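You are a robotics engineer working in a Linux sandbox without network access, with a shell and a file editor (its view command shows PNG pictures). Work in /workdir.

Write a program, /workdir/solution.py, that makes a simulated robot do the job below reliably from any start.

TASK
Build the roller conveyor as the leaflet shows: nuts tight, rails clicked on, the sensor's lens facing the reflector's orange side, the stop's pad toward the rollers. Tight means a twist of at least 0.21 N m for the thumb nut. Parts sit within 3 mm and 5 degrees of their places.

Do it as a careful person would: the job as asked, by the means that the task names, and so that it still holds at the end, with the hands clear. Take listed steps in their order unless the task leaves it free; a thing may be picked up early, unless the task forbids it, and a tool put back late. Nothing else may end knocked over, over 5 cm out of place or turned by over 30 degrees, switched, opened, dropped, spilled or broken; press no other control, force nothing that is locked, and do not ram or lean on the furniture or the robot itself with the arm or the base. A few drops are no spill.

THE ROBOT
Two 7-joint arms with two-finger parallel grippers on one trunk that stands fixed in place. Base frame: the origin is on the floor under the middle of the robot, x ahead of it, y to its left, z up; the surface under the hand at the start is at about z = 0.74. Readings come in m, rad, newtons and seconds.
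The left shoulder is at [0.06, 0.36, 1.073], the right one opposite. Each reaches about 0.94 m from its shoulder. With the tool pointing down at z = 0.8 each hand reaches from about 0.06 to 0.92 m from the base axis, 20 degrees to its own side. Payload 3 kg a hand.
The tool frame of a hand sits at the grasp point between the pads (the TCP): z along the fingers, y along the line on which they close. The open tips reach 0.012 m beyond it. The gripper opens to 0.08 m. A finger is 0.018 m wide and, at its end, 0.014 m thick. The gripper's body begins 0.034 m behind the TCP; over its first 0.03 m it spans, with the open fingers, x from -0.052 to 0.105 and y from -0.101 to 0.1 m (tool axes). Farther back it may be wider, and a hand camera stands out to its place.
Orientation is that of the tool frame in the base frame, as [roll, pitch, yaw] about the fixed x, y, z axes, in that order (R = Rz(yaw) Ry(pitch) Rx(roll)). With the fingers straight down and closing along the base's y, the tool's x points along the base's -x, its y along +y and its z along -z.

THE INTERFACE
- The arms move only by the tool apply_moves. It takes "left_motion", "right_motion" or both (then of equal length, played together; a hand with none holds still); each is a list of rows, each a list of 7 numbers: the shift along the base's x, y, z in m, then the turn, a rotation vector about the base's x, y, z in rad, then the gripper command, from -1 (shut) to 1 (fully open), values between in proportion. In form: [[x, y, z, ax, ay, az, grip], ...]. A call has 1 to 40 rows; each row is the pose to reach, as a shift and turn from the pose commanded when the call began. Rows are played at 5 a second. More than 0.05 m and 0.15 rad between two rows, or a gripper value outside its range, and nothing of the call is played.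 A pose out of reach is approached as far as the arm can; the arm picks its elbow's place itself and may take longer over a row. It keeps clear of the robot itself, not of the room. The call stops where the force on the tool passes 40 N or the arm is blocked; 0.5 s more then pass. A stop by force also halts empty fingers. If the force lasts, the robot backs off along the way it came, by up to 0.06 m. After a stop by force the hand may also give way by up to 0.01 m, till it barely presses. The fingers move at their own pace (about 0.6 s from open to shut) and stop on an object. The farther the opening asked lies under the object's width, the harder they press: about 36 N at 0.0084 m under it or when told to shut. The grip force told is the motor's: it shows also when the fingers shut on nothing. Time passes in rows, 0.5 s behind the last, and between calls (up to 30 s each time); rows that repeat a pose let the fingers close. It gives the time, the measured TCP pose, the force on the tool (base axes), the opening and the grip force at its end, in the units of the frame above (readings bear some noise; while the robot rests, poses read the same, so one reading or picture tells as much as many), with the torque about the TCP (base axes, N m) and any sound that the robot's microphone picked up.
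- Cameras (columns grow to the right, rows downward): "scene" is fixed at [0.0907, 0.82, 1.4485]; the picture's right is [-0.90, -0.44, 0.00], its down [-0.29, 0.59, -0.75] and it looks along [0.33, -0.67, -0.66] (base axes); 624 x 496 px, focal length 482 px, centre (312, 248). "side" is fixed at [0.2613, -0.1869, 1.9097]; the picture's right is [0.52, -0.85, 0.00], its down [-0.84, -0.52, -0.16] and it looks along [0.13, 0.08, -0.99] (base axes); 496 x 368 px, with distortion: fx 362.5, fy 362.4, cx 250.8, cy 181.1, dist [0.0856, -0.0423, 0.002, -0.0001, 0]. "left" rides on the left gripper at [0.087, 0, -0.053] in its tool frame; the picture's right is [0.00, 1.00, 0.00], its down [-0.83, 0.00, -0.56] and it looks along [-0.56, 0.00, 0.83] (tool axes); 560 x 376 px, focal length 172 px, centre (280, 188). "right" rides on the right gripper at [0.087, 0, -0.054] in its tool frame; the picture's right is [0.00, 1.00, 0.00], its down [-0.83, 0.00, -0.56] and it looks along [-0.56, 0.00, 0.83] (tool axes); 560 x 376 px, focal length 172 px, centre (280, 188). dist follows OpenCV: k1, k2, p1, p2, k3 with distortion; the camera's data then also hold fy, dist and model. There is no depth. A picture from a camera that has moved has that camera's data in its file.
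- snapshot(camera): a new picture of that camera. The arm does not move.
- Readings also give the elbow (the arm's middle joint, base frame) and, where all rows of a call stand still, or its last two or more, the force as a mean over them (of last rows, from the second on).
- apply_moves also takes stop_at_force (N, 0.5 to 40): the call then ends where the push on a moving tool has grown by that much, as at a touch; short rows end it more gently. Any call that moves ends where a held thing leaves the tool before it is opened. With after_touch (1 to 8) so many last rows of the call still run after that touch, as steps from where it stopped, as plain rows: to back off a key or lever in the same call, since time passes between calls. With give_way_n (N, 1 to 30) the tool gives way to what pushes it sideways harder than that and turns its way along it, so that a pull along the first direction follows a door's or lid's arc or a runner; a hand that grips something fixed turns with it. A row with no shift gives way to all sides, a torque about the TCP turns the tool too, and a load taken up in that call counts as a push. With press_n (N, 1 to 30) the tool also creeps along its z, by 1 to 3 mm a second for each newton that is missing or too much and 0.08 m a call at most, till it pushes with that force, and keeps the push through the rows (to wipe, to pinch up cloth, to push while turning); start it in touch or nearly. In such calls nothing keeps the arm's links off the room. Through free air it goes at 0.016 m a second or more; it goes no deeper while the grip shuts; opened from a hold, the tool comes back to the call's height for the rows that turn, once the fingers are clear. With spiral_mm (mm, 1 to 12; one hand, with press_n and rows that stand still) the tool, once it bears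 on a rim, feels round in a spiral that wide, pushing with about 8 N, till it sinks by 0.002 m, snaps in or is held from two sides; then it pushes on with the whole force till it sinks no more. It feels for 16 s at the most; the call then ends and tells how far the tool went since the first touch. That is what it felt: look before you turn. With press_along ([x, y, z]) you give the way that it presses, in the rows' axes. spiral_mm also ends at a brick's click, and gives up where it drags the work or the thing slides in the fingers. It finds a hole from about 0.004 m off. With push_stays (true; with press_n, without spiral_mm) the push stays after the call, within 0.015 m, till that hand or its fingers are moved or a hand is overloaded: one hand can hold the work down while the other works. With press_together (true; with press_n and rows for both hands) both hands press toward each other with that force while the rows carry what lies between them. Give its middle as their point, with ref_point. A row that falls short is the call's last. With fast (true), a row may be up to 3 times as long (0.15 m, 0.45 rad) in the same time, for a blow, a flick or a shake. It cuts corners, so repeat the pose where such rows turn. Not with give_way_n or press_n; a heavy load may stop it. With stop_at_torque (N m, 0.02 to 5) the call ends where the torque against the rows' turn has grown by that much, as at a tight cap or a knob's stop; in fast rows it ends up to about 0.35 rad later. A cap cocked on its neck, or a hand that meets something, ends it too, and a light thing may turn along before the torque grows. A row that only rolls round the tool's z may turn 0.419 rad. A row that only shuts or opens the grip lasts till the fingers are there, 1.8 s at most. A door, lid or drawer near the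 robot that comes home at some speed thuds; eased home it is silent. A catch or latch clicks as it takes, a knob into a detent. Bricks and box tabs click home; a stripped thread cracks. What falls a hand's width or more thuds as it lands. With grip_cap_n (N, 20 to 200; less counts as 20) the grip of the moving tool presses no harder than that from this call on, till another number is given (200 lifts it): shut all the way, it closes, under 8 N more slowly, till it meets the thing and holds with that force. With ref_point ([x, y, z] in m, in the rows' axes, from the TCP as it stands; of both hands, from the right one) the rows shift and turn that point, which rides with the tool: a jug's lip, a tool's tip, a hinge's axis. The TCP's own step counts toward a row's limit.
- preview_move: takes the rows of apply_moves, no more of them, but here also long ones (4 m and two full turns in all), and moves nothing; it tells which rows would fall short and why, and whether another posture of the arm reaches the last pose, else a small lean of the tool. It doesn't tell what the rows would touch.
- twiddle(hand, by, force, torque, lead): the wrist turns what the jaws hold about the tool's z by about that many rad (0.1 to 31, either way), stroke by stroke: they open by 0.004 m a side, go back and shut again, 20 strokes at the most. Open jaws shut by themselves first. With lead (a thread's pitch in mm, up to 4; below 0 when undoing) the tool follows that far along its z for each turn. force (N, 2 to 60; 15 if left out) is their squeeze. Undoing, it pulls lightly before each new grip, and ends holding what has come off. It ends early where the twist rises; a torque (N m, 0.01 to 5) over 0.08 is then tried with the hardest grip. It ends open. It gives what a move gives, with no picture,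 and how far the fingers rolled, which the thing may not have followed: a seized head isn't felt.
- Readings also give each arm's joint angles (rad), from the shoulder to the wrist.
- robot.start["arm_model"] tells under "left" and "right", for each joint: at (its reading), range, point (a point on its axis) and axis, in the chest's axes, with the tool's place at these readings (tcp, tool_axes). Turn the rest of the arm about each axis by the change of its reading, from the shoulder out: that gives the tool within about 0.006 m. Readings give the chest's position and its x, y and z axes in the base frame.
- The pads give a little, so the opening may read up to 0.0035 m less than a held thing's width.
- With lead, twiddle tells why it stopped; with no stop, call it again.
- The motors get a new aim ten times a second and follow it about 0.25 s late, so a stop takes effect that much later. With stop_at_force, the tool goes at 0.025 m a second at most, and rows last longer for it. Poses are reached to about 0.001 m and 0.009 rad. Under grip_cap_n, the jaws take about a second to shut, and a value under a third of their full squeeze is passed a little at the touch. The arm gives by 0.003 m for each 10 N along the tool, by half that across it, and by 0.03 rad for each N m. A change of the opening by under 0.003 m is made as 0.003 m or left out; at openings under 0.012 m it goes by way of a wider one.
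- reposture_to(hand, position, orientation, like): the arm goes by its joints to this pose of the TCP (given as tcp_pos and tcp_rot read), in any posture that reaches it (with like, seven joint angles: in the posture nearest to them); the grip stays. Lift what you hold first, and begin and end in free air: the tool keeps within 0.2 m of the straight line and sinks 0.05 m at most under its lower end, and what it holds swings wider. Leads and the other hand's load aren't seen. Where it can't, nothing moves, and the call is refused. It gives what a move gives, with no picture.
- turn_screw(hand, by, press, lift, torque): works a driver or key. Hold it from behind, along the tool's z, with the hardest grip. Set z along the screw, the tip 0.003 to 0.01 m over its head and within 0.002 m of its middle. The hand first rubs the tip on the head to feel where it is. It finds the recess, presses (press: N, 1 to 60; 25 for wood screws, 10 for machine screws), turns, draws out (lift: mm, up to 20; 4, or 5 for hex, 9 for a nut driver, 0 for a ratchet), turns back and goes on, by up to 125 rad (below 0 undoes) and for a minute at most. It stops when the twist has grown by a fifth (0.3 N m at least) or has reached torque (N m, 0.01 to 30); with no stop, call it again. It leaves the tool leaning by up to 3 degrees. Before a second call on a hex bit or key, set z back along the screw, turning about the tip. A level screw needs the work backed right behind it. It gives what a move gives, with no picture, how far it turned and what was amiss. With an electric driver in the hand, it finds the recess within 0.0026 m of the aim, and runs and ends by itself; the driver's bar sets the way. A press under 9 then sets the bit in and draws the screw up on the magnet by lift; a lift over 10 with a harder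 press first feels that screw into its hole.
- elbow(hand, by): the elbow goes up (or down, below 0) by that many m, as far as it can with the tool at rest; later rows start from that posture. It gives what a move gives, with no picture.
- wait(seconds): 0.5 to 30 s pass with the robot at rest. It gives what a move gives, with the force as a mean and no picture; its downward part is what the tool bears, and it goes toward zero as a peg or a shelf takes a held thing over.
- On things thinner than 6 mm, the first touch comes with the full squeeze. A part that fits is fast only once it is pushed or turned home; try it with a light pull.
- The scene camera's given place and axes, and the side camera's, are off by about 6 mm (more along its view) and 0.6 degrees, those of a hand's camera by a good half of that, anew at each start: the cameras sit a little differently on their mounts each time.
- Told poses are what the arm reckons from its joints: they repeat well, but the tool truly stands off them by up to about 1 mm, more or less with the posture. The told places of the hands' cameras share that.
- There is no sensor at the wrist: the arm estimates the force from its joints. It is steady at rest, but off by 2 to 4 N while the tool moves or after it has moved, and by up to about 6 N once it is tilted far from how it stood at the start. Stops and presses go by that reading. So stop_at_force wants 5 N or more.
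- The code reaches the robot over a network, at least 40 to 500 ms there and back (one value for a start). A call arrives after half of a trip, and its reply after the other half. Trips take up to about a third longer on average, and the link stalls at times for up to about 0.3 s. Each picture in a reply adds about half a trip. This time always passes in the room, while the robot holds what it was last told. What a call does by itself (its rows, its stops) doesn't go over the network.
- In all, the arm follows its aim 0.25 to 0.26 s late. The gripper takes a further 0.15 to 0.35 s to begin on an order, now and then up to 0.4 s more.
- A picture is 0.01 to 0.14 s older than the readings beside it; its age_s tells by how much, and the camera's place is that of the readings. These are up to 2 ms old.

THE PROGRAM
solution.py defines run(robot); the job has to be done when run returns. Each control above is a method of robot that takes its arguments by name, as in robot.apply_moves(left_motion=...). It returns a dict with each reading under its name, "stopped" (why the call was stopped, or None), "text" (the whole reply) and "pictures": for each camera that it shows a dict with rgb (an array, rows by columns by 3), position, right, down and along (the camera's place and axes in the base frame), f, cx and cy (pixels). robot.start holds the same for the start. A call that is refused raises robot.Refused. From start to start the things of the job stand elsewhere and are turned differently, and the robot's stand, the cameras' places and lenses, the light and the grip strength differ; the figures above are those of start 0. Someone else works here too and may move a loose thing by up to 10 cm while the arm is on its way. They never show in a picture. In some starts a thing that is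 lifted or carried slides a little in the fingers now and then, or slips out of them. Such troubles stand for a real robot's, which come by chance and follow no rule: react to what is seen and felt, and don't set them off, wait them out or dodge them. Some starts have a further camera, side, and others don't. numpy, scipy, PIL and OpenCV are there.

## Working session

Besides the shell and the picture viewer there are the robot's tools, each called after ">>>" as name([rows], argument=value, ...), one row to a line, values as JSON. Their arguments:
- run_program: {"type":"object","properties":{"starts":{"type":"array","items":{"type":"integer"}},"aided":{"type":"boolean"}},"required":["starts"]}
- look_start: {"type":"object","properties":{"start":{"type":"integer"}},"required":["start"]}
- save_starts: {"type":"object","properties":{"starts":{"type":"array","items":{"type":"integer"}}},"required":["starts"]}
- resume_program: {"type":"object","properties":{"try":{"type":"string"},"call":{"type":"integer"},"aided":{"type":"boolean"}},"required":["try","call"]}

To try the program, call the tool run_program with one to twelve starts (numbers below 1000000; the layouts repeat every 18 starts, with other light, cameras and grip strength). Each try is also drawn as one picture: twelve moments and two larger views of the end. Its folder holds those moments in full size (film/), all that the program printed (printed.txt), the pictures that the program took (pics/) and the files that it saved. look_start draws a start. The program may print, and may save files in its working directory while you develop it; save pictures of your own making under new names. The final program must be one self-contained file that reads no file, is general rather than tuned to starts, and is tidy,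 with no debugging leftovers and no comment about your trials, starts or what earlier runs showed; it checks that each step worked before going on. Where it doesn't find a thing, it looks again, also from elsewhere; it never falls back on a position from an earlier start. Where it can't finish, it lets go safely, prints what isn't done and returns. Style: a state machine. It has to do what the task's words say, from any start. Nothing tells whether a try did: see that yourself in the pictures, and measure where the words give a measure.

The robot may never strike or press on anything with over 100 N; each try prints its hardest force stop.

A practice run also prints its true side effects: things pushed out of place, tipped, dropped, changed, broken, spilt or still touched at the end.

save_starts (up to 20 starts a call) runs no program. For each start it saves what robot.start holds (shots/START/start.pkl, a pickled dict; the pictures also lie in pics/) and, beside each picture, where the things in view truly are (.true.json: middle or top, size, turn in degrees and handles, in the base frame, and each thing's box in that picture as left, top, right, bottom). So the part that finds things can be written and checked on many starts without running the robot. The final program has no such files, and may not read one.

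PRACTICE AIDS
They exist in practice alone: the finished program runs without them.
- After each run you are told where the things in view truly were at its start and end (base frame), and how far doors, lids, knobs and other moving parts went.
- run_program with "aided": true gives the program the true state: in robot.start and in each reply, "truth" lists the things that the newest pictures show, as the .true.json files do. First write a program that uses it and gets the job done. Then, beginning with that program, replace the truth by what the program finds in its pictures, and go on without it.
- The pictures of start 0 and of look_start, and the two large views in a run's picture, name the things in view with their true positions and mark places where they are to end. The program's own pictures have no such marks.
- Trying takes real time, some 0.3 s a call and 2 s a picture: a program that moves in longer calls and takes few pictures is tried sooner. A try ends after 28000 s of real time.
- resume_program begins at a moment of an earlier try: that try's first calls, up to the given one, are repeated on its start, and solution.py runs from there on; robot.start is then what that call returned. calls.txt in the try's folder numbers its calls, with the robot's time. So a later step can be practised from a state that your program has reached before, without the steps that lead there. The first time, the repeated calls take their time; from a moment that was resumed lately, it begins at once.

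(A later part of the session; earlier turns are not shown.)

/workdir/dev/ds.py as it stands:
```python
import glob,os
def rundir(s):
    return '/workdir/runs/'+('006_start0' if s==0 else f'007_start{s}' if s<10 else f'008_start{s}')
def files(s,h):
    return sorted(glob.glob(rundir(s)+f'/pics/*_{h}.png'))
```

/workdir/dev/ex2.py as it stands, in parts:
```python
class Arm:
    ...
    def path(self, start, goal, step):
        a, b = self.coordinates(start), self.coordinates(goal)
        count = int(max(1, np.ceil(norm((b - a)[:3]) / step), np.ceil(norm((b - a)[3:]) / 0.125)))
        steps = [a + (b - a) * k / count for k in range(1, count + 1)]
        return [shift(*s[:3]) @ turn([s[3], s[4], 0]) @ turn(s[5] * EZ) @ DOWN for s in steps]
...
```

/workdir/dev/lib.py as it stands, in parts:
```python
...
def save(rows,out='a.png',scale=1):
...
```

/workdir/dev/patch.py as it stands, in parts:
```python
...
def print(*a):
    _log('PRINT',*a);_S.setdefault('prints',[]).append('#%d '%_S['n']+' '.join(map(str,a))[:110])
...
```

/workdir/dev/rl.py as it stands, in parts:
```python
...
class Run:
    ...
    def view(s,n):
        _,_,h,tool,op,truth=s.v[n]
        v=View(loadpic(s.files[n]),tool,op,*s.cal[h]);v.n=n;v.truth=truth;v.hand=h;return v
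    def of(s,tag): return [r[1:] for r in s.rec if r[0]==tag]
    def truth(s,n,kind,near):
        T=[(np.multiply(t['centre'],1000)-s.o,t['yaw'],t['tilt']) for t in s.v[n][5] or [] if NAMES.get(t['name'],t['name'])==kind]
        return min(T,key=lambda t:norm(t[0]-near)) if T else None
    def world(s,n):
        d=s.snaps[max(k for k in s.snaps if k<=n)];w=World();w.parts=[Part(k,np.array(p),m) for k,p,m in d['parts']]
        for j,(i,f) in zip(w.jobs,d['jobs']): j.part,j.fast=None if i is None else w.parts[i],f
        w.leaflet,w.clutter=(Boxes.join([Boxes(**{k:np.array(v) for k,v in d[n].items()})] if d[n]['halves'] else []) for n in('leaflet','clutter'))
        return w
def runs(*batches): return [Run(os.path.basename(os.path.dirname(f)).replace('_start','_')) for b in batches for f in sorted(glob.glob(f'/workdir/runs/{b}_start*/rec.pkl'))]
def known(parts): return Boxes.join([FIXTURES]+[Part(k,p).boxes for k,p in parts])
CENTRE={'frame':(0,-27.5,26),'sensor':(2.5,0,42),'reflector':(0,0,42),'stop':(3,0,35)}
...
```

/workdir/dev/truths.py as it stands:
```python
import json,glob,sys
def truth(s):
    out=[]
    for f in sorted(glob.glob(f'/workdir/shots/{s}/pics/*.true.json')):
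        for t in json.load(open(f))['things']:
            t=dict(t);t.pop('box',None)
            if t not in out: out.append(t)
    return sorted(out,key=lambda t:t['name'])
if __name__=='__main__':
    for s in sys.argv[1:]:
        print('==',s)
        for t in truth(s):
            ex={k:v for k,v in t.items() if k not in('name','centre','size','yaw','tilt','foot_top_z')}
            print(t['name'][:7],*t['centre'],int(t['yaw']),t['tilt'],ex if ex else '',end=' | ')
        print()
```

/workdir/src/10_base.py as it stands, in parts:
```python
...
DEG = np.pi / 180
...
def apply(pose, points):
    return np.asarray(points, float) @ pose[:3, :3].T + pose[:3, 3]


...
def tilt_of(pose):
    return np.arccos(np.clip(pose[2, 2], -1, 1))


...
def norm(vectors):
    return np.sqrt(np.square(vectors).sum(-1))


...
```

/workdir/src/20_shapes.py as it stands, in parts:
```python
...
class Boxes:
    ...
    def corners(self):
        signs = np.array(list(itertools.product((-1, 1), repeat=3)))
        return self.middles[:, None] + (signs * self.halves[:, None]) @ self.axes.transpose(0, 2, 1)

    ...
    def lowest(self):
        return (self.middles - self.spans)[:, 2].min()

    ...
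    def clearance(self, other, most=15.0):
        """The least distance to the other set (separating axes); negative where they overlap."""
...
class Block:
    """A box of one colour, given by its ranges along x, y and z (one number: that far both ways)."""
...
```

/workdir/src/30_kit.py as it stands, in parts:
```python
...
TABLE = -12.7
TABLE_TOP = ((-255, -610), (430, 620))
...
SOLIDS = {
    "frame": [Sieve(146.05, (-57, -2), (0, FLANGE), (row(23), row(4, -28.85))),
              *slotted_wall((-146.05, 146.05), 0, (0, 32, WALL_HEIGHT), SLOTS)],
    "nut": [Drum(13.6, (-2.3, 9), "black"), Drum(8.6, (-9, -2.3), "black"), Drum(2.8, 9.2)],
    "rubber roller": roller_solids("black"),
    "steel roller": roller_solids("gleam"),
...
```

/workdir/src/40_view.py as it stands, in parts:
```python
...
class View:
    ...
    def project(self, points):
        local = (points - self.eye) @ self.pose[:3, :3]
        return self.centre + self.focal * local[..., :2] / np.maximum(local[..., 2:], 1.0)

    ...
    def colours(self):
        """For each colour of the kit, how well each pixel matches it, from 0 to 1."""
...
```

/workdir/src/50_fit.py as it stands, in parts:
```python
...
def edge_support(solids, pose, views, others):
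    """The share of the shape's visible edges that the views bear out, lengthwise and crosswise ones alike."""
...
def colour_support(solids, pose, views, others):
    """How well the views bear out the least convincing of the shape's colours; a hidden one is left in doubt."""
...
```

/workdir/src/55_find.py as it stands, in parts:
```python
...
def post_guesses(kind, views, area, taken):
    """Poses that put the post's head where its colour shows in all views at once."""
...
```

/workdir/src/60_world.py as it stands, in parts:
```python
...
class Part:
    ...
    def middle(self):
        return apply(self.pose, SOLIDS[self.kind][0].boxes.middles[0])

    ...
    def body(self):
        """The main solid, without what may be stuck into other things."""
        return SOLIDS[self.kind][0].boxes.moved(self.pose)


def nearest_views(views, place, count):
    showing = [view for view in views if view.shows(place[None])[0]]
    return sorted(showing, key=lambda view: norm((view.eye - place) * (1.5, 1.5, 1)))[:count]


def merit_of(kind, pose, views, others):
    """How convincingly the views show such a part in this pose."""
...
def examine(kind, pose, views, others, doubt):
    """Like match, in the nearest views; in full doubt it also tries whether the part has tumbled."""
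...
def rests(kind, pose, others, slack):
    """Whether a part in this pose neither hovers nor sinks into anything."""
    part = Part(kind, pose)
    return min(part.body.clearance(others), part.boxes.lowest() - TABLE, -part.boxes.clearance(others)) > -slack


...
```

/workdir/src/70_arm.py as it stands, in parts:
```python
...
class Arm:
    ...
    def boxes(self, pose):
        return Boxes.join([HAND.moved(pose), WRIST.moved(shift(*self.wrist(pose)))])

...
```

```bash
cd /workdir; cat dev/rl.py dev/br.sh dev/pv.py dev/patch.py dev/build.py; ls runs | tail -20
```

```text
from lib import *
class Run:
    def __init__(s,name):
        s.dir=glob.glob('/workdir/runs/'+name.replace('_','_start'))[0];s.name=name
        d=pickle.load(open(s.dir+'/rec.pkl','rb'));s.rec,s.cal,s.snaps=d['rec'],d['cal'],d['snaps']
        s.v={r[1]:r for r in s.rec if r[0]=='view'};s.start=int(name.split('_')[1]);s.o=np.array((*PLATES[s.start%18],752.7))
        s.files=dict(zip(s.v,sorted(glob.glob(s.dir+'/pics/*.png'),key=lambda f:int(os.path.basename(f).split('_')[0]))[-len(s.v):]))
    @functools.lru_cache(maxsize=40)
    def view(s,n):
        _,_,h,tool,op,truth=s.v[n]
        v=View(loadpic(s.files[n]),tool,op,*s.cal[h]);v.n=n;v.truth=truth;v.hand=h;return v
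    def of(s,tag): return [r[1:] for r in s.rec if r[0]==tag]
    def truth(s,n,kind,near):
        T=[(np.multiply(t['centre'],1000)-s.o,t['yaw'],t['tilt']) for t in s.v[n][5] or [] if NAMES.get(t['name'],t['name'])==kind]
        return min(T,key=lambda t:norm(t[0]-near)) if T else None
    def world(s,n):
        d=s.snaps[max(k for k in s.snaps if k<=n)];w=World();w.parts=[Part(k,np.array(p),m) for k,p,m in d['parts']]
        for j,(i,f) in zip(w.jobs,d['jobs']): j.part,j.fast=None if i is None else w.parts[i],f
        w.leaflet,w.clutter=(Boxes.join([Boxes(**{k:np.array(v) for k,v in d[n].items()})] if d[n]['halves'] else []) for n in('leaflet','clutter'))
        return w
def runs(*batches): return [Run(os.path.basename(os.path.dirname(f)).replace('_start','_')) for b in batches for f in sorted(glob.glob(f'/workdir/runs/{b}_start*/rec.pkl'))]
def known(parts): return Boxes.join([FIXTURES]+[Part(k,p).boxes for k,p in parts])
CENTRE={'frame':(0,-27.5,26),'sensor':(2.5,0,42),'reflector':(0,0,42),'stop':(3,0,35)}
def gd(a,b): return gap_between(a,b)/(1,1,1,DEG,DEG,DEG)
# brief log: br.sh run_start [from-pattern]
sed -n "/${2:-.}/,\$p" /workdir/runs/${1%_*}_start${1#*_}/log.txt | grep -E "^==|PRINT|found|missing \{'|STOP|spiral|search_table|preview|Error" | grep -v "force on the tool changed" | sed -E 's/ +/ /g; s/\[ /[/g; s/ F \[[^]]*\]//; s/; the commanded.*heard/ heard/; s/; the commanded.*//; s/([0-9]{2})\.[0-9]?/\1/g; s/^== (#[0-9]+) t[0-9]+ [^|]*\|/\1/' | cut -c1-135
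# usage: pv.py run cols zoom n...
from rl import *
r=Run(sys.argv[1]);z=float(sys.argv[3])
save(chunks([r.view(int(n)).rgb[:, 90:470] for n in sys.argv[4:]],int(sys.argv[2])),scale=z)


# ================= DEV ONLY =================
import pickle,time,re,traceback,builtins,base64,zlib
np.set_printoptions(precision=1,suppress=True,linewidth=200)
_L=[];_S={'n':0,'pic':0,'truth':None,'b':None,'clock':0,'rec':[],'snaps':{}}
_NAMES={'side frame':'frame','thumb nut':'nut','guide rail':'rail','light sensor':'sensor','end stop':'stop'}
_CENTRE={'frame':(0,-27.5,26),'sensor':(2.5,0,42),'reflector':(0,0,42),'stop':(3,0,35)}
def _log(*a):
    _L.append(' '.join(map(str,a)))
def print(*a):
    _log('PRINT',*a);_S.setdefault('prints',[]).append('#%d '%_S['n']+' '.join(map(str,a))[:110])
def _terr(kind,pose):
    if not _S['truth']: return ''
    b=_S['b'];o=np.round(b.arms[0].bench[:3,3]/10)*10;o[2]=752.7
    c=apply(pose,_CENTRE.get(kind,(0,0,0)))
    T=[(c-(np.multiply(t['centre'],1000)-o),t) for t in _S['truth'] if _NAMES.get(t['name'],t['name'])==kind]
    if not T: return 'notruth'
    e,t=min(T,key=lambda p:norm(p[0]));return 'terr%s yaw%s tilt%s'%(e,t['yaw'],t['tilt'])
def _pt(p): return '%s y%.1f t%.1f'%(p[:3,3],yaw_of(p)/DEG,np.arccos(np.clip(p[2,2],-1,1))/DEG)
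def _tt(p): return _pt(p@DOWN)
def _g(a,b): return gap_between(a,b)/(1,1,1,DEG,DEG,DEG)
def _wrap(cls,name):
    def deco(f):
        o=getattr(cls,name)
        def g(self,*a,**k): return f(o,self,*a,**k)
        g.__name__=name;setattr(cls,name,g)
    return deco
@_wrap(Arm,'call')
def _(o,self,control,**k):
    r=o(self,control,**k);_S['n']+=1;_S['clock']=r.get('clock',_S['clock'])
    if r.get('pictures'): _S['pic']+=1;_S['truth']=r.get('truth');_S['truth']=_S['truth']['things'] if isinstance(_S['truth'],dict) else _S['truth']
    if self.hand+'_joint angles' in r: _S['rec'].append(('joints',_S['n'],self.hand,r[self.hand+'_joint angles'],self.told_pose,r[self.hand+'_elbow']))
    if control=='reposture_to': _log('   REPOSTURE')
    if control=='twiddle': _log('   twiddle',r.get('fingers rolled'),r.get('strokes'),r['stopped'],'T',r[self.hand+'_wrist_torque'])
    elif control=='preview_move':
        if 'fall short' in r['text']: _log('   preview',r['text'][:200])
    elif r.get('stopped') or r.get('heard'): _log('   #%d'%_S['n'],'STOP',str(r.get('stopped'))[:90],'heard',r.get('heard'),'F',r[self.hand+'_ft_force'],_tt(self.pose))
    return r
@_wrap(Arm,'look')
def _(o,self):
    v=o(self);v.n=_S['n'];_S['rec'].append(('view',v.n,self.hand,v.told_tool,v.opening,_S['truth']));return v
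@_wrap(Arm,'feel')
def _(o,self,goal,*a,**k):
    r=o(self,goal,*a,**k);_log('   feel #%d left %.1f'%(_S['n'],r),'err',_g(goal,self.pose),'F',self.readings[self.hand+'_ft_force'],'w%.1f'%self.width);return r
@_wrap(Arm,'bear_down')
def _(o,self,*a,**k):
    p=self.pose;t=_S['clock'];r=o(self,*a,**k);_log('   spiral',_g(p,self.pose),'%.0fs'%(_S['clock']-t),self.readings['stopped']);return r
@_wrap(World,'sighting')
def _(o,self,part,views,doubt):
    r=o(self,part,views,doubt);_log('   sight',part.kind,[v.n for v in views],'m%.2f'%r.merit,_pt(r.pose),'d',_g(part.pose,r.pose),_terr(r.kind,r.pose))
    _S['rec'].append(('sight',_S['state'],part.kind,part.pose,[v.n for v in views],doubt,r.pose,r.merit,[(p.kind,p.pose) for p in self.parts if p is not part]));return r
@_wrap(World,'find_missing')
def _(o,self,views,area,heights,*a):
    n=list(self.parts);t=time.process_time();o(self,views,area,heights,*a)
    _S['rec'].append(('find',[v.n for v in views],area,heights,[(p.kind,p.pose) for p in n]))
    for p in self.parts:
        if p not in n: _log('   found',p.kind,'m%.2f'%p.merit,_pt(p.pose),_terr(p.kind,p.pose))
    _log('   missing',{k:self.missing(k) for k in STOCK if self.missing(k)},'%.0fs'%(time.process_time()-t))
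@_wrap(Planner,'next_step')
def _(o,self,job):
    t=time.process_time();st=o(self,job)
    if isinstance(st,Move):
        g=grasps_of(st.part.kind)[st.grasp]
        _log('== #%d t%d'%(_S['n'],_S['clock']),job.name,'|',st.part.kind,'fit' if st.job else 'ASIDE',st.arm.hand,_tt(st.part.pose@st.spin@g.tool),st.opening,'->',_tt(st.goal@g.tool),st.release,'cost %.1f'%st.cost,'%.0fs'%(time.process_time()-t))
    else: _log('== #%d t%d'%(_S['n'],_S['clock']),job.name,type(st).__name__,getattr(st,'way',''),st.arm.hand,_tt(st.pick),'%.1f'%st.cost)
    return st
def _snapshot(b):
    w=b.world
    return dict(parts=[(p.kind,p.pose.tolist(),float(p.merit)) for p in w.parts],jobs=[(w.parts.index(j.part) if j.part else None,bool(j.fast)) for j in w.jobs],
      leaflet={k:v.tolist() for k,v in w.leaflet.__dict__.items()},clutter={k:v.tolist() for k,v in w.clutter.__dict__.items()},
      arms=[(a.bench.tolist(),a.mount.tolist(),a.told_aim.tolist(),float(a.opening)) for a in b.arms],busy=b.arms.index(b.planner.busy) if b.planner.busy else 0)
def _restore(b,d):
    w=b.world;w.parts=[Part(k,np.array(p),m) for k,p,m in d['parts']]
    for j,(i,f) in zip(w.jobs,d['jobs']): j.part,j.fast=None if i is None else w.parts[i],f
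    w.leaflet,w.clutter=(Boxes.join([Boxes(**{k:np.array(v) for k,v in d[n].items()})] if d[n]['halves'] else []) for n in('leaflet','clutter'))
    for a,(be,m,t,op) in zip(b.arms,d['arms']): a.bench,a.mount,a.told_aim,a.opening=np.array(be),np.array(m),np.array(t),op
    b.planner.busy=b.arms[d['busy']];b.ready=True
def _state(name):
    @_wrap(Builder,name)
    def _(o,self):
        _S['b']=self;_S['state']=name
        if name=='find_plate' and RESUME and not self.ready:
            d=min(RESUME,key=lambda d:abs(d['clock']-self.arms[0].readings['clock']));_restore(self,d);_S['n']=d['n'];return self.choose
        if name=='choose':
            _S['snaps'][_S['n']]=dict(_snapshot(self),n=_S['n'],clock=_S['clock']);_log('.. choose #%d'%_S['n'],*[np.array(self.arms[0].readings[h+'_joint angles']) for h in HANDS])
            if len(_S['snaps'])>STEPS or time.time()-_S['t0']>LIMIT: _log('DEV STOP');return None
        if name in('put_back','put_down','unwind','search','search_table','recover','inspect','take_stock','retire'): _log(' >',name,'#%d'%_S['n'])
        h=self.held;r=o(self)
        if name=='grasp': _log('   grip w%.1f'%self.step.arm.width,'g',self.step.arm.readings[self.step.arm.hand+'_finger_force'])
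        if name=='align':
            k=self.step.part.kind;a=self.step.arm
            _log('   align #%d'%_S['n'],'held d',_g(h,self.held),'drift',_g(self.step.goal,self.target@self.held),'prior',_terr(k,a.pose@h),'post',_terr(k,inv(self.target@self.held@inv(self.step.goal))@a.pose@self.held).split('yaw')[0])
            _S['rec'].append(('align',k,_S['n'],h,self.held,self.step.goal,self.target,bool(self.step.job),[(p.kind,p.pose) for p in self.world.parts]))
        return r
for _n in 'find_plate calibrate take_stock search search_table choose approach grasp carry align set_down release check screw press inspect recover back_away retire put_back put_down unwind nudge'.split():
    if hasattr(Builder,_n): _state(_n)
_run=run
def run(robot):
    _S['t0']=time.time()
    try: _run(robot)
    except BaseException: _log(traceback.format_exc());builtins.print(traceback.format_exc()[-600:])
    builtins.print('calls',_S['n'],'pics',_S['pic'],'sim',_S['clock'],'real %.0f cpu %.0f'%(time.time()-_S['t0'],time.process_time()),len(_S.get('prints',[]))-1,'fails',*_S.get('prints',[])[-1:])
    open('log.txt','w').write('\n'.join(_L)+'\n')
    pickle.dump(dict(rec=_S['rec'],snaps=_S['snaps'],cal={a.hand:(a.bench,a.mount) for a in _S['b'].arms}),open('rec.pkl','wb'))
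import sys,glob,pickle,argparse
p=argparse.ArgumentParser();p.add_argument('--final',action='store_true');p.add_argument('--steps',type=int,default=999);p.add_argument('--limit',type=int,default=5400);p.add_argument('--resume',nargs='*',default=[]);p.add_argument('--extra')
a=p.parse_args()
s=''.join(open(f).read() for f in sorted(glob.glob('/workdir/src/*.py')))
if not a.final:
    R=[pickle.load(open(f'/workdir/runs/{r.split(":")[0]}/rec.pkl','rb'))['snaps'][int(r.split(':')[1])] for r in a.resume]
    s+=f'\nRESUME={R!r}\nSTEPS={a.steps}\nLIMIT={a.limit}\n'+open('/workdir/dev/patch.py').read()+(open(a.extra).read() if a.extra else '')
compile(s,'solution.py','exec');open('/workdir/solution.py','w').write(s);print(len(s.split('\n')),'lines')
025_start24
026_start24
027_start30
027_start31
027_start38
027_start39
027_start46
027_start47
028_start32
028_start33
028_start34
028_start35
028_start36
028_start42
029_start54
029_start55
029_start56
029_start57
029_start58
029_start61
```

```bash
cd /workdir/dev; sed -n '/== #443/,/GYM SKIP/p' ../runs/029_start54/log.txt | cut -c1-200 | head -70
```

```text
== #443 t859 reflector | reflector fit right [ 140.1 -154.9   56.5] y-30.2 t0.4 27 -> [ 59.9 172.   69. ] y90.0 t0.0 25 cost 0.9 0s
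   sight reflector [445, 447] m0.44 [ 139.6 -155.   -12.4] y60.3 t0.3 d [-0.5  0.4  0.2  0.   0.   0.5] terr[-0.5  0.2  0.3] yaw151.0 tilt0
   feel #449 left 0.4 err [0.7 0.5 0.3 0.1 0.  0. ] F [-0.9, -1.6, 0.1] w27.6
   grip w13.7 g 34.7
PRINT carry: GYM drop
 > recover #452
   feel #453 left 0.3 err [ 0.1  0.5 -0.3 -0.2 -0.1 -0.2] F [-0.9, -1.3, -2.2] w0.0
 > search #453
   sight reflector [456, 458, 460] m0.15 [ 60.5 172.   86.2] y179.8 t0.2 d [0. 0. 0. 0. 0. 0.] terr[-106.6  142.1  133.9] yaw77.0 tilt90
   missing {'reflector': 1} 4s
 > search_table #460
   missing {'reflector': 1} 4s
   missing {'reflector': 1} 8s
.. choose #489 [-0.8 -0.7  0.3  2.8  0.2  1.1 -0.7] [-0.   0.1  0.5  2.5  0.2  1.   0.4]
 > search_table #489
   missing {'reflector': 1} 6s
   missing {'reflector': 1} 10s
.. choose #518 [-0.4  0.5  1.   2.3 -0.1  1.   0.7] [-0.5 -0.7  0.   2.8  0.   1.1 -0.5]
 > search_table #518
   missing {'reflector': 1} 5s
   missing {'reflector': 1} 9s
PRINT GYM SKIP reflector
```

```bash
cd /workdir/dev; sed -n '/== #479/,/GYM SKIP/p' ../runs/029_start61/log.txt | cut -c1-220 | head -120
```

```text
== #479 t892 reflector | reflector fit left [-127.6 -191.    56.6] y-94.4 t0.1 27 -> [ 59.9 172.   69. ] y-90.0 t0.0 25 cost 1.4 0s
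   sight reflector [483, 485] m0.37 [-127.4 -191.7  -13.1] y176.5 t0.1 d [-0.1 -0.7 -0.7 -0.1  0.2  0.8] terr[ 0.6 -0.7 -0.4] yaw-94.0 tilt0
   feel #487 left -0.1 err [ 0.4 -0.5 -0.1 -0.3  0.3 -0.2] F [-0.1, 0.7, -0.4] w26.9
   grip w13.5 g 34.1
PRINT carry: GYM drop
 > recover #490
   feel #491 left 0.2 err [ 0.5 -0.  -0.2 -0.1 -0.3 -0.2] F [1.2, 1.1, -1.7] w0.0
 > search #491
   sight reflector [493, 495, 497] m0.01 [ 63.6 174.2  48.6] y-155.6 t0.6 d [ 3.5  2.1  4.4 -0.4 -0.1 24.6] terr[-4.8 10.4 37.3] yaw-90.0 tilt17
   found reflector m0.20 [ 69.5 158.9  10.2] y-177.9 t2.0 terr[ 2.9 -5.3 -1.1] yaw-90.0 tilt17
   missing {} 8s
   sight reflector [499, 501, 503] m0.21 [ 71.6 158.   10.2] y174.2 t2.4 d [ 2.1 -0.9 -0.   0.3  0.3 -7.9] terr[ 5.2 -6.6 -1.1] yaw-90.0 tilt17
   missing {'reflector': 1} 6s
.. choose #503 [ 0.5  0.3 -0.5  2.2  0.2  0.7 -0.1] [-0.3 -0.7 -0.1  2.8 -0.1  1.1 -0.4]
== #504 t938 reflector | reflector fit left [ 74.1 157.   79.2] y-95.8 t2.4 27 -> [ 59.9 172.   69. ] y-90.0 t0.0 25 cost 0.9 0s
   sight reflector [506, 508] m0.19 [ 71.8 158.4   7.8] y-174.6 t2.5 d [ 0.2  0.4 -2.4  0.4 -0.1 11.2] terr[ 5.5 -6.3 -3.5] yaw-90.0 tilt17
   feel #510 left -0.1 err [ 0.3  0.6 -0.1  0.1 -0.  -0.1] F [0.4, 0.4, -0.6] w27.2
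   grip w15.7 g 34.1
   align #513 held d [ 1.   1.3 -0.3 -0.3  0.4  0.1] drift [ 0.   0.2  0.2  0.  -0.   0. ] prior terr[-0.6 -6.9 -3.5] yaw-89.0 tilt13 post terr[ 0.4 -6.4 -3.4] 
   #515 STOP stopped in row 3 (left hand): the force on the tool changed by as much as was asked; the c heard None F [2.1, 1.3, 0.5] [ 59.  171.9  86.3] y-89.8 t0.5
   feel #515 left 21.1 err [ 0.   0.2 21.1  0.1  0.2  0.1] F [2.1, 1.3, 0.5] w13.6
   #516 STOP stopped in row 3 (left hand): it sank and bears again, or is held from two sides; the comm heard None F [0.2, 1.6, 0.1] [ 60.5 175.5  65.8] y-90.2 t2.7
   spiral [  1.5   3.5 -20.5   2.8   0.4  -0.4] 5s stopped in row 3 (left hand): it sank and bears again, or is held from two sides; the commanded pose is now the measured one
   sight reflector [519] m0.19 [ 59.6 171.6  -1.9] y-174.8 t0.1 d [-0.4 -0.4 -1.9  0.  -0.1  5.2] terr[-0.4  7.6 13.8] yaw90.0 tilt99
.. choose #519 [ 0.5  0.3 -0.3  2.4  0.1  0.5 -1.5] [-0.3 -0.7 -0.1  2.8 -0.1  1.1 -0.4]
 > search #519
   sight reflector [521, 523, 525] m0.02 [ 57.2 167.3  -6.3] y178.3 t0.2 d [-2.8 -4.7 -6.3 -0.1  0.2 -1.7] terr[-2.7  3.4  9.4] yaw90.0 tilt99
   missing {'reflector': 1} 30s
 > search_table #525
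   missing {'reflector': 1} 11s
   found reflector m0.26 [ 275.7 -275.5   67. ] y164.7 t86.3 terr[ 173.8 -441.    43.4] yaw90.0 tilt99
   missing {} 30s
   sight reflector [556, 558, 560] m0.10 [ 272.5 -272.    66.4] y177.9 t91.5 d [-3.2  3.5 -0.6 -8.5 -5.8  4.4] terr[ 170.7 -440.6   39. ] yaw90.0 tilt99
   missing {'reflector': 1} 21s
.. choose #560 [ 0.3 -0.9 -0.7  2.7 -0.6  1.2  0. ] [ 0.2  0.8  0.3  1.4 -0.2  1.1  0.5]
 > unwind #560
   REPOSTURE
.. choose #564 [-0.2 -0.7 -0.3  2.8 -0.2  1.1 -0.3] [-0.4 -0.7 -0.   2.8 -0.   1.1 -0.4]
 > search_table #564
   found reflector m0.20 [246.2 129.9  72.9] y-179.3 t110.4 terr[147.  -37.2  32. ] yaw90.0 tilt99
   missing {} 20s
   sight reflector [580, 582, 584] m0.10 [243.7 137.7  76.7] y-163.8 t140.1 d [ -2.5   7.8   3.7  -4.8 -30.4  -0.9] terr[157.2 -30.9  18.1] yaw90.0 tilt99
   missing {'reflector': 1} 9s
   found reflector m0.20 [ 284.1 -434.9   -5.6] y92.9 t81.2 terr[ 212.6 -559.   -25.5] yaw90.0 tilt99
   missing {} 28s
   sight reflector [601, 603, 605] m0.10 [ 281.8 -435.9   -5.2] y85.2 t88.2 d [-2.3 -1.1  0.4 -6.5 -2.9 -6.5] terr[ 214.8 -558.5  -30.1] yaw90.0 tilt99
   found reflector m0.20 [ 251.4 -459.8   11.8] y78.8 t100.3 terr[ 200.5 -583.5  -22. ] yaw90.0 tilt99
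   missing {} 21s
   sight reflector [607, 609, 611] m0.17 [ 248.4 -460.6   13.3] y60.7 t97.0 d [ -3.1  -0.8   1.5  -0.8 -18.1   2.6] terr[ 197.6 -584.   -18.1] yaw90.0 tilt99
   found reflector m0.36 [  44.7 -269.2   15.7] y-4.9 t98.0 terr[  26.3 -432.9  -16.5] yaw90.0 tilt99
   missing {} 21s
   sight reflector [613, 615, 617] m0.13 [  45.9 -258.5   18.4] y-8.1 t112.6 d [ 1.2 10.7  2.7  1.1 14.5 -4.1] terr[  24.6 -424.9  -24.1] yaw90.0 tilt99
   found reflector m0.23 [ 260.3 -240.5   55.8] y-170.3 t122.7 terr[ 164.9 -404.8    6.8] yaw90.0 tilt99
   missing {} 19s
   sight reflector [619, 621, 623] m0.16 [ 259.1 -238.3   64.9] y-174.6 t140.7 d [ -1.2   2.3   9.1   5.7 -17.8   7.1] terr[ 172.5 -403.7    6.1] yaw90.0 tilt99
   missing {'reflector': 1} 20s
.. choose #623 [-0.3 -0.7 -0.2  2.8 -0.1  1.1 -0.3] [ 0.2  0.8  0.4  1.3 -0.3  1.1  0.6]
 > search_table #623
   found reflector m0.22 [-166.7  -72.8   20. ] y-109.1 t94.8 terr[-231.6 -278.3   -9.9] yaw90.0 tilt99
   missing {} 19s
   sight sensor [639, 641, 643] m0.52 [-185.2   74.8  -13. ] y131.8 t0.1 d [-0.2 -0.  -0.3  0.  -0.   1.7] terr[ 0.2  0.6 -0.3] yaw40.0 tilt0
   sight stop [639, 641, 643] m0.59 [-178.5 -103.2   -6.5] y152.9 t0.5 d [-0.2 -0.2 -0.2  0.  -0.1  0.1] terr[ 0.2 -0.7  0.2] yaw-27.0 tilt0
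   sight reflector [639, 641, 643] m0.18 [-167.6  -80.3   19. ] y-98.2 t110.3 d [ -0.9  -7.5  -1.   13.7 -14.   -4.2] terr[-233.3 -283.3  -21.9] yaw90.0 tilt99
   found reflector m0.25 [-98.8 -44.1  12.1] y-63.9 t87.5 terr[-162.2 -250.   -12.3] yaw90.0 tilt99
   missing {} 20s
   sight sensor [645, 647, 649] m0.40 [-185.7   74.1  -12.3] y129.0 t0.1 d [-0.6 -0.6  0.4  0.1 -0.2 -1.2] terr[-0.2  0.   0.4] yaw40.0 tilt0
   sight stop [645, 647, 649] m0.70 [-178.5 -103.    -6.9] y152.9 t0.5 d [-0.3 -0.  -0.6  0.1 -0.1  0.2] terr[ 0.1 -0.6 -0.2] yaw-27.0 tilt0
   sight reflector [645, 647, 649] m0.17 [-97.6 -42.5  13.5] y-52.4 t96.9 d [ 1.2  1.7  1.4  9.1 -7.1  4.5] terr[-157.5 -248.2  -17.8] yaw90.0 tilt99
   found reflector m0.20 [-78.8 -36.8  -8.3] y1.7 t0.2 terr[-138.9 -201.     7.4] yaw90.0 tilt99
   missing {} 22s
   sight reflector [652, 654, 656] m0.13 [-76.7 -36.3 -17.1] y0.3 t0.4 d [ 2.1  0.5 -8.7  0.   0.4 -1.4] terr[-136.5 -200.5   -1.4] yaw90.0 tilt99
   missing {'reflector': 1} 25s
   found reflector m0.20 [250.6 -42.3  63.5] y178.3 t93.5 terr[ 148.9 -210.1   34.6] yaw90.0 tilt99
   missing {} 26s
   sight reflector [672, 674, 676] m0.11 [261.5 -52.3  71.6] y126.7 t120.0 d [ 10.9 -10.    8.1  32.8 -27.3  -5.2] terr[ 165.8 -209.3   24.3] yaw90.0 tilt99
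   missing {'reflector': 1} 15s
PRINT GYM SKIP reflector
```

```bash
cd /workdir/dev; python3 pv.py 029_61 4 1 493 495 497 501 506 508 513 519 521 523 525; cp ../v/a.png ../v/b.png; python3 - <<'E'
import sys; sys.path.insert(0,'.')
from rl import *
r=Run('029_54')
for n in r.v:
    if 455<n<520: 
        v=r.view(n); print(n,v.hand,v.eye.round(), v.project(np.array([[167,30,-6.]])).round())
print(r.truth(518,'reflector',np.zeros(3)))
E
```

```text
456 left [ 16.  99. 173.] [[227. 222.]]
458 left [-49. 173. 172.] [[184. 254.]]
460 left [ 16. 247. 172.] [[115. 221.]]
462 left [-18.  33. 192.] [[277. 282.]]
464 left [ 85. 156. 193.] [[178. 213.]]
466 left [ 68. 325. 193.] [[ 45. 225.]]
468 left [ 73. 493. 193.] [[-90. 221.]]
470 left [-163.  479.  201.] [[-60. 422.]]
472 left [-126.  281.  202.] [[ 89. 397.]]
474 left [-146.  134.  202.] [[200. 411.]]
477 right [-69. -36. 195.] [[326. 310.]]
479 right [  50. -102.  195.] [[381. 238.]]
481 right [  72. -268.  196.] [[515. 222.]]
483 right [  13. -472.  196.] [[650. 261.]]
485 right [-157. -451.  205.] [[637. 417.]]
487 right [-207. -335.  205.] [[546. 450.]]
489 right [-189. -105.  205.] [[378. 438.]]
491 right [-44. -48. 195.] [[335. 296.]]
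493 right [  86. -130.  196.] [[408. 211.]]
495 right [  28. -299.  196.] [[526. 251.]]
497 right [  72. -504.  195.] [[700. 220.]]
499 right [-205. -453.  205.] [[631. 448.]]
501 right [-164. -300.  205.] [[522. 421.]]
503 right [-177. -103.  205.] [[377. 430.]]
506 left [ -1.  -1. 192.] [[301. 272.]]
508 left [ 39. 143. 193.] [[192. 244.]]
510 left [ 63. 317. 193.] [[ 52. 228.]]
512 left [ 91. 437. 192.] [[-55. 207.]]
514 left [-163.  496.  202.] [[-74. 426.]]
516 left [-144.  285.  202.] [[ 86. 410.]]
518 left [-171.   83.  202.] [[239. 426.]]
(array([167. ,  30. ,  -5.7]), 77.0, 90)
```

View /workdir/v/b.png

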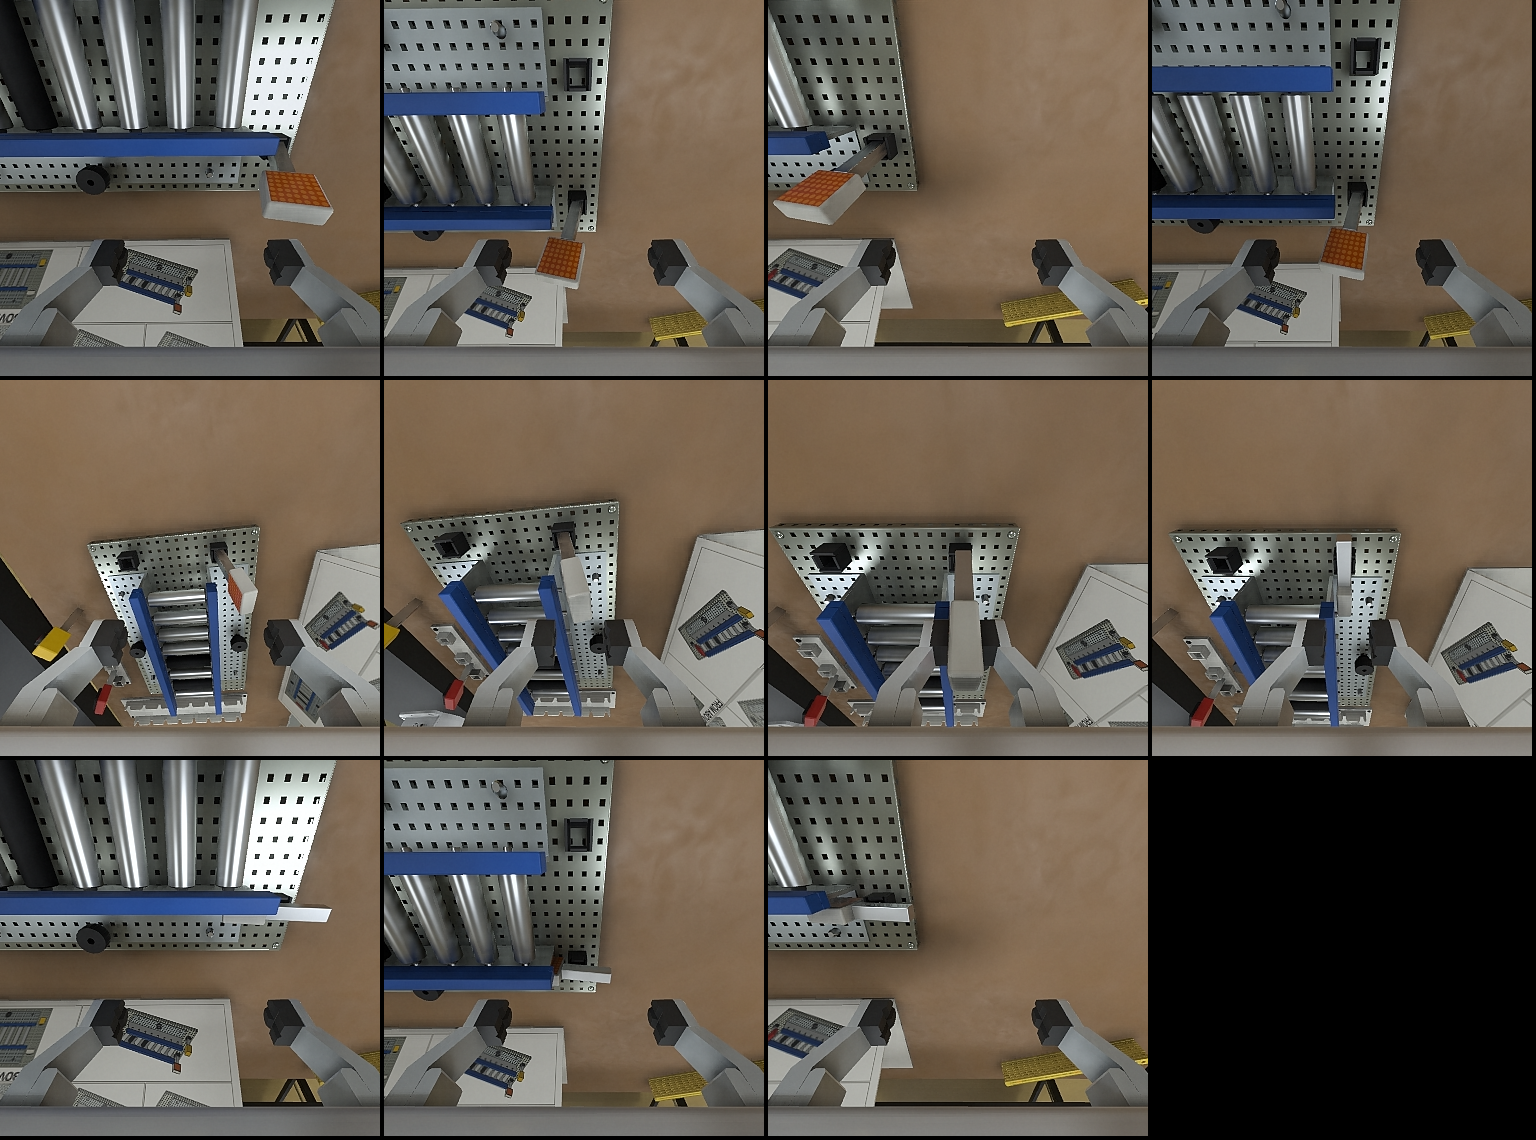

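```bash
cd /workdir/dev; python3 pv.py 029_54 4 1 456 462 464 479 491 493 506 508; python3 - <<'E'
import sys; sys.path.insert(0,'.')
from rl import *
r=Run('029_54');w=r.world(489)
print(w.leaflet.corners()[0].round())
E
```

```text
[[ 241. -140.  -12.]
 [ 394. -115.  257.]
 [ 173.  284.  -12.]
 [ 326.  309.  257.]
 [ 346. -123.  -73.]
 [ 499.  -98.  196.]
 [ 277.  301.  -73.]
 [ 430.  326.  196.]]
```

View /workdir/v/a.png

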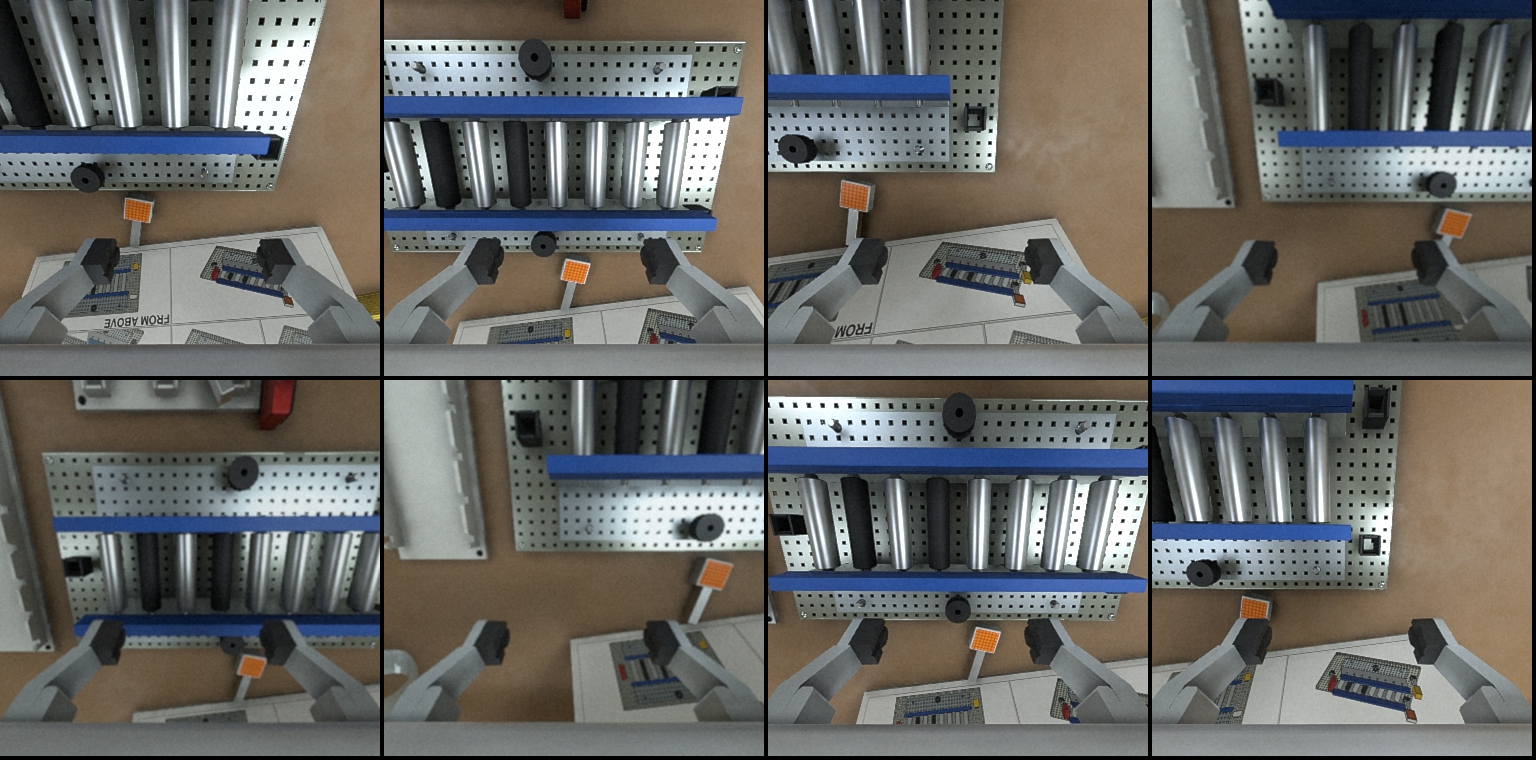

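```bash
cd /workdir/dev; cat lib.py | head -40; cat > e.py <<'E'
from rl import *
r=Run('029_54');w=r.world(489)
views=[r.view(n) for n in r.v if 461<n<490]
others,ground=w.known(),w.ground()
poses=post_guesses('reflector',views,TABLE_TOP,others)
print(len(poses), {tuple(Part('reflector',p).middle.round()) for p in poses})
res=[]
for p in poses:
    if norm(Part('reflector',p).middle[:2]-(143,36))<25:
        m,q=examine('reflector',p,views,others,1.0);res.append((m,q,rests('reflector',p,ground,16)))
for m,q,ok in sorted(res,key=lambda t:-t[0])[:6]:
    part=Part('reflector',q)
    print(round(m,2),ok,part.middle.round(),tilt_of(q)/DEG,part.body.clearance(ground),part.boxes.lowest()-TABLE,part.boxes.clearance(ground))
E
python3 build.py >/dev/null; python3 e.py
```

```text
import os;os.environ["OPENBLAS_NUM_THREADS"]="1"
import glob,os,sys,json,pickle,time
from PIL import Image
for _f in sorted(glob.glob('/workdir/src/*.py')):
    exec(compile(open(_f).read(),_f,'exec'),globals())
from ds import *
from truths import truth
np.set_printoptions(precision=2,suppress=True,linewidth=200)
PLATES=[(500,-30),(600,-30),(600,20),(700,70),(650,-30),(650,70),(550,120),(500,120),(600,170),(600,120),(550,170),(700,-30),(600,70),(500,20),(650,-30),(650,120),(550,120),(500,70)]
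def loadpic(path):
    p=json.load(open(path.replace('.png','.json')));p['rgb']=np.array(Image.open(path).convert('RGB'));return p
def nominal(s,h):
    d=pickle.load(open(f'/workdir/shots/{s}/start.pkl','rb'))
    T=shift(*np.multiply(d[h+'_tcp_pos'],1000));T[:3,:3]=Rotation.from_euler('xyz',d[h+'_tcp_rot']).as_matrix()
    return inv(T)@told_camera(d['pictures'][h])
def mkview(f,s,bench=None,mount=None,opening=80):
    h='left' if 'left' in f else 'right';p=loadpic(f)
    if bench is None: bench,mount=pickle.load(open('/workdir/dev/cal.pkl','rb'))[s,h]
    v=View(p,told_camera(p)@inv(nominal(s,h)),opening,bench,mount);v.file=f;v.hand=h
    return v
def save(rows,out='a.png',scale=1):
    rows=[[np.uint8(np.clip(i if i.ndim==3 else np.dstack([i]*3),0,255)) for i in r] for r in rows]
    W=max(sum(i.shape[1]+4 for i in r) for r in rows);H=sum(max(i.shape[0] for i in r)+4 for r in rows)
    M=np.zeros((H,W,3),np.uint8);y=0
    for r in rows:
        x=0
        for i in r: M[y:y+i.shape[0],x:x+i.shape[1]]=i;x+=i.shape[1]+4
        y+=max(i.shape[0] for i in r)+4
    if scale!=1: M=cv2.resize(M,None,fx=scale,fy=scale,interpolation=cv2.INTER_AREA if scale<1 else cv2.INTER_CUBIC)
    Image.fromarray(M).save('/workdir/v/'+out)
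def chunks(l,n): return [l[i:i+n] for i in range(0,len(l),n)]
def runview(run,n,s=0,opening=80):
    return mkview(glob.glob(f'/workdir/runs/{run}_start{s}/pics/{n:03d}_*.png')[0],s,opening=opening)
def overlay(v,items,zoom=3,crop=None,margin=15,size=None):
    pts=[Outline(so,po,v,NONE).pixels for so,po in items]
    if crop is None:
        a=pts[0] if len(pts[0]) else np.array([[0,0],[560,376]]);crop=(*np.maximum(a.min(0)-margin,0).astype(int),*np.minimum(a.max(0)+margin,(560,376)).astype(int))
    l,t,r,b=crop
    if size: zoom=size/max(r-l,b-t)
    im=cv2.resize(v.rgb[t:b,l:r],None,fx=zoom,fy=zoom,interpolation=cv2.INTER_CUBIC)
192 {(np.float64(150.0), np.float64(35.0), np.float64(-8.0)), (np.float64(150.0), np.float64(35.0), np.float64(-18.0)), (np.float64(150.0), np.float64(35.0), np.float64(4.0)), (np.float64(150.0), np.float64(35.0), np.float64(3.0)), (np.float64(150.0), np.float64(35.0), np.float64(54.0)), (np.float64(150.0), np.float64(35.0), np.float64(-4.0))}
0.15 True [143.  35.  -5.] 89.83937762832197 0.44395455425825503 0.44395455425825503 0.44395455425825503
0.15 True [143.  35.  -5.] 88.78976046354276 0.3244915578891252 0.031217555918955142 0.03121755591895692
0.15 True [143.  35.  -6.] 89.68182475310114 0.0841547777188083 0.0841547777188083 0.0841547777188083
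0.12 True [144.  35.  -5.] 89.66530700787433 0.47971033442729905 0.4797103344272955 -11.813061725944639
0.12 True [144.  35.  -6.] 90.4811501379367 -0.4443936675360547 -0.44439366753605825 -11.518945939342544
0.12 True [144.  35.  -5.] 89.26337961421439 0.23870916043435386 0.23870916043435209 -12.368261023204232
```

```bash
cd /workdir/dev; cat >> e.py <<'E'
m,q,_=max(res,key=lambda t:t[0]);vs=nearest_views(views,Part('reflector',q).middle,5);S=SOLIDS['reflector']
print([v.n for v in vs],edge_support(S,q,vs,others),colour_support(S,q,vs,others))
for v in vs: print(v.n,edge_support(S,q,[v],others),colour_support(S,q,[v],others),v.white)
def crop(v,im):
    c=v.project(Part('reflector',q).middle[None])[0].astype(int);return cv2.resize(np.float32(im[c[1]-30:c[1]+50,c[0]-30:c[0]+30]),None,fx=4,fy=4,interpolation=cv2.INTER_NEAREST)
save([[crop(v,v.rgb) for v in vs],[crop(v,np.dstack([v.colours['orange'],v.colours['white'],v.colours['white']])*255) for v in vs]])
E
python3 e.py | tail -6; cat t40.py
```

```text
[464, 462, 479, 477, 466] 0.2455464231877984 0.3886364144567553
464 0.30542081448308295 0.6470307573519155 [143.   149.53 151.91]
462 0.2689580811336888 0.275039754144775 [144.   149.53 153.53]
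479 0.1928230080291383 0.4076331871864649 [ 96.   100.93 100.2 ]
477 0.18161079734181482 0.3990198329356988 [105.   110.9  109.89]
466 0.24596495081839254 0.37393636662792823 [140.   148.28 150.29]
# replay all post searches in the runs: usage t40.py batches
from rl import *
for r in runs(*sys.argv[1:]):
    k=0
    for ns,area,heights,parts in r.of('find'):
        for K in POSTS:
            if any(p[0]==K for p in parts) or k>3: continue
            k+=len(ns)<12
            V=[r.view(n) for n in ns];w=r.world(max(ns[0],min(r.snaps)));w.parts=[Part(*p) for p in parts]
            if len(ns)>12: w.parts=[p for p in r.world(min(r.snaps)).parts if list(STOCK).index(p.kind)<list(STOCK).index(K)]
            C=w.candidates(K,V,area,heights);out=[];seen=[]
            for m,p in C:
                c=apply(p,CENTRE[K])
                if all(norm(c-q)>25 for q in seen):
                    seen.append(c);t=next((t for n in ns[::-1] if (t:=r.truth(n,K,c))),None)
                    out.append('m%.2f t%.0f e%s'%(m,tilt_of(p)/DEG,t and round(norm(t[0]-c))))
            print(r.name,ns[0],K,' | '.join(out[:3]),flush=True)
```

View /workdir/v/a.png

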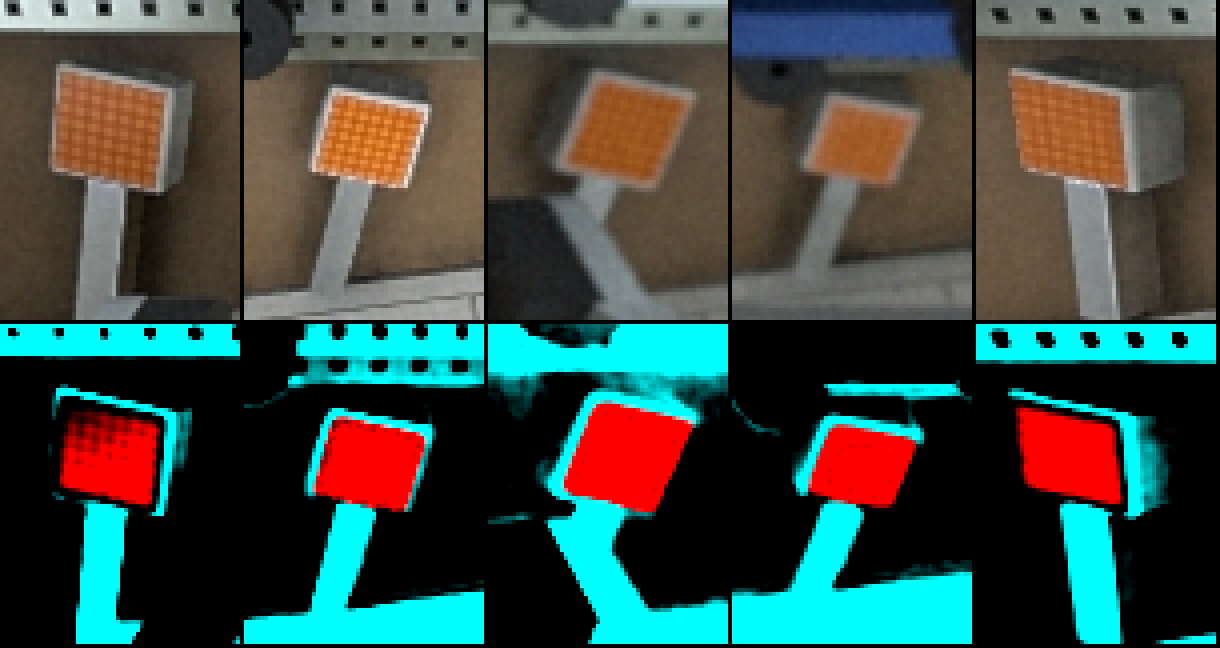

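```bash
cd /workdir/dev; cat ed.py; cat > e.py <<'E'
from rl import *
FACE=[Block(6.7, 16.7, (51, 83.1)),*SOLIDS['reflector'][1:]]
for r in runs('019','027','028','029'):
    for state,kind,p0,ns,doubt,pose,merit,parts in r.of('sight'):
        if kind!='reflector' or not all(n in r.files for n in ns): continue
        vs=nearest_views([r.view(n) for n in ns],Part(kind,pose).middle,5);o=known(parts)
        c=apply(pose,CENTRE[kind]);t=next((t for n in ns[::-1] if (t:=r.truth(n,kind,c))),None)
        if not t or not vs: continue
        print(r.name,ns[0],state[:7],'e%.0f'%norm(t[0]-c),'tilt %.0f/%s'%(tilt_of(pose)/DEG,t[2]),'m%.2f'%merit_of(kind,pose,vs,o),'face %.2f %.2f'%(edge_support(FACE,pose,vs,o),colour_support(FACE,pose,vs,o)))
E
python3 e.py | sort -k4.2n | awk 'NR%1==0' | column -c 200
```

```text
def sub(f,a,b,n=1):
    import glob
    f=f if '/' in f else glob.glob(f'/workdir/src/{f}*')[0]
    s=open(f).read();assert a in s,(f,a);open(f,'w').write(s.replace(a,b,n))
def between(f,a,b,new):
    import glob
    f=f if '/' in f else glob.glob(f'/workdir/src/{f}*')[0]
    s=open(f).read();i=s.index(a);j=s.index(b,i+1) if b else len(s);open(f,'w').write(s[:i]+new+s[j:])bash: column: command not found
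```

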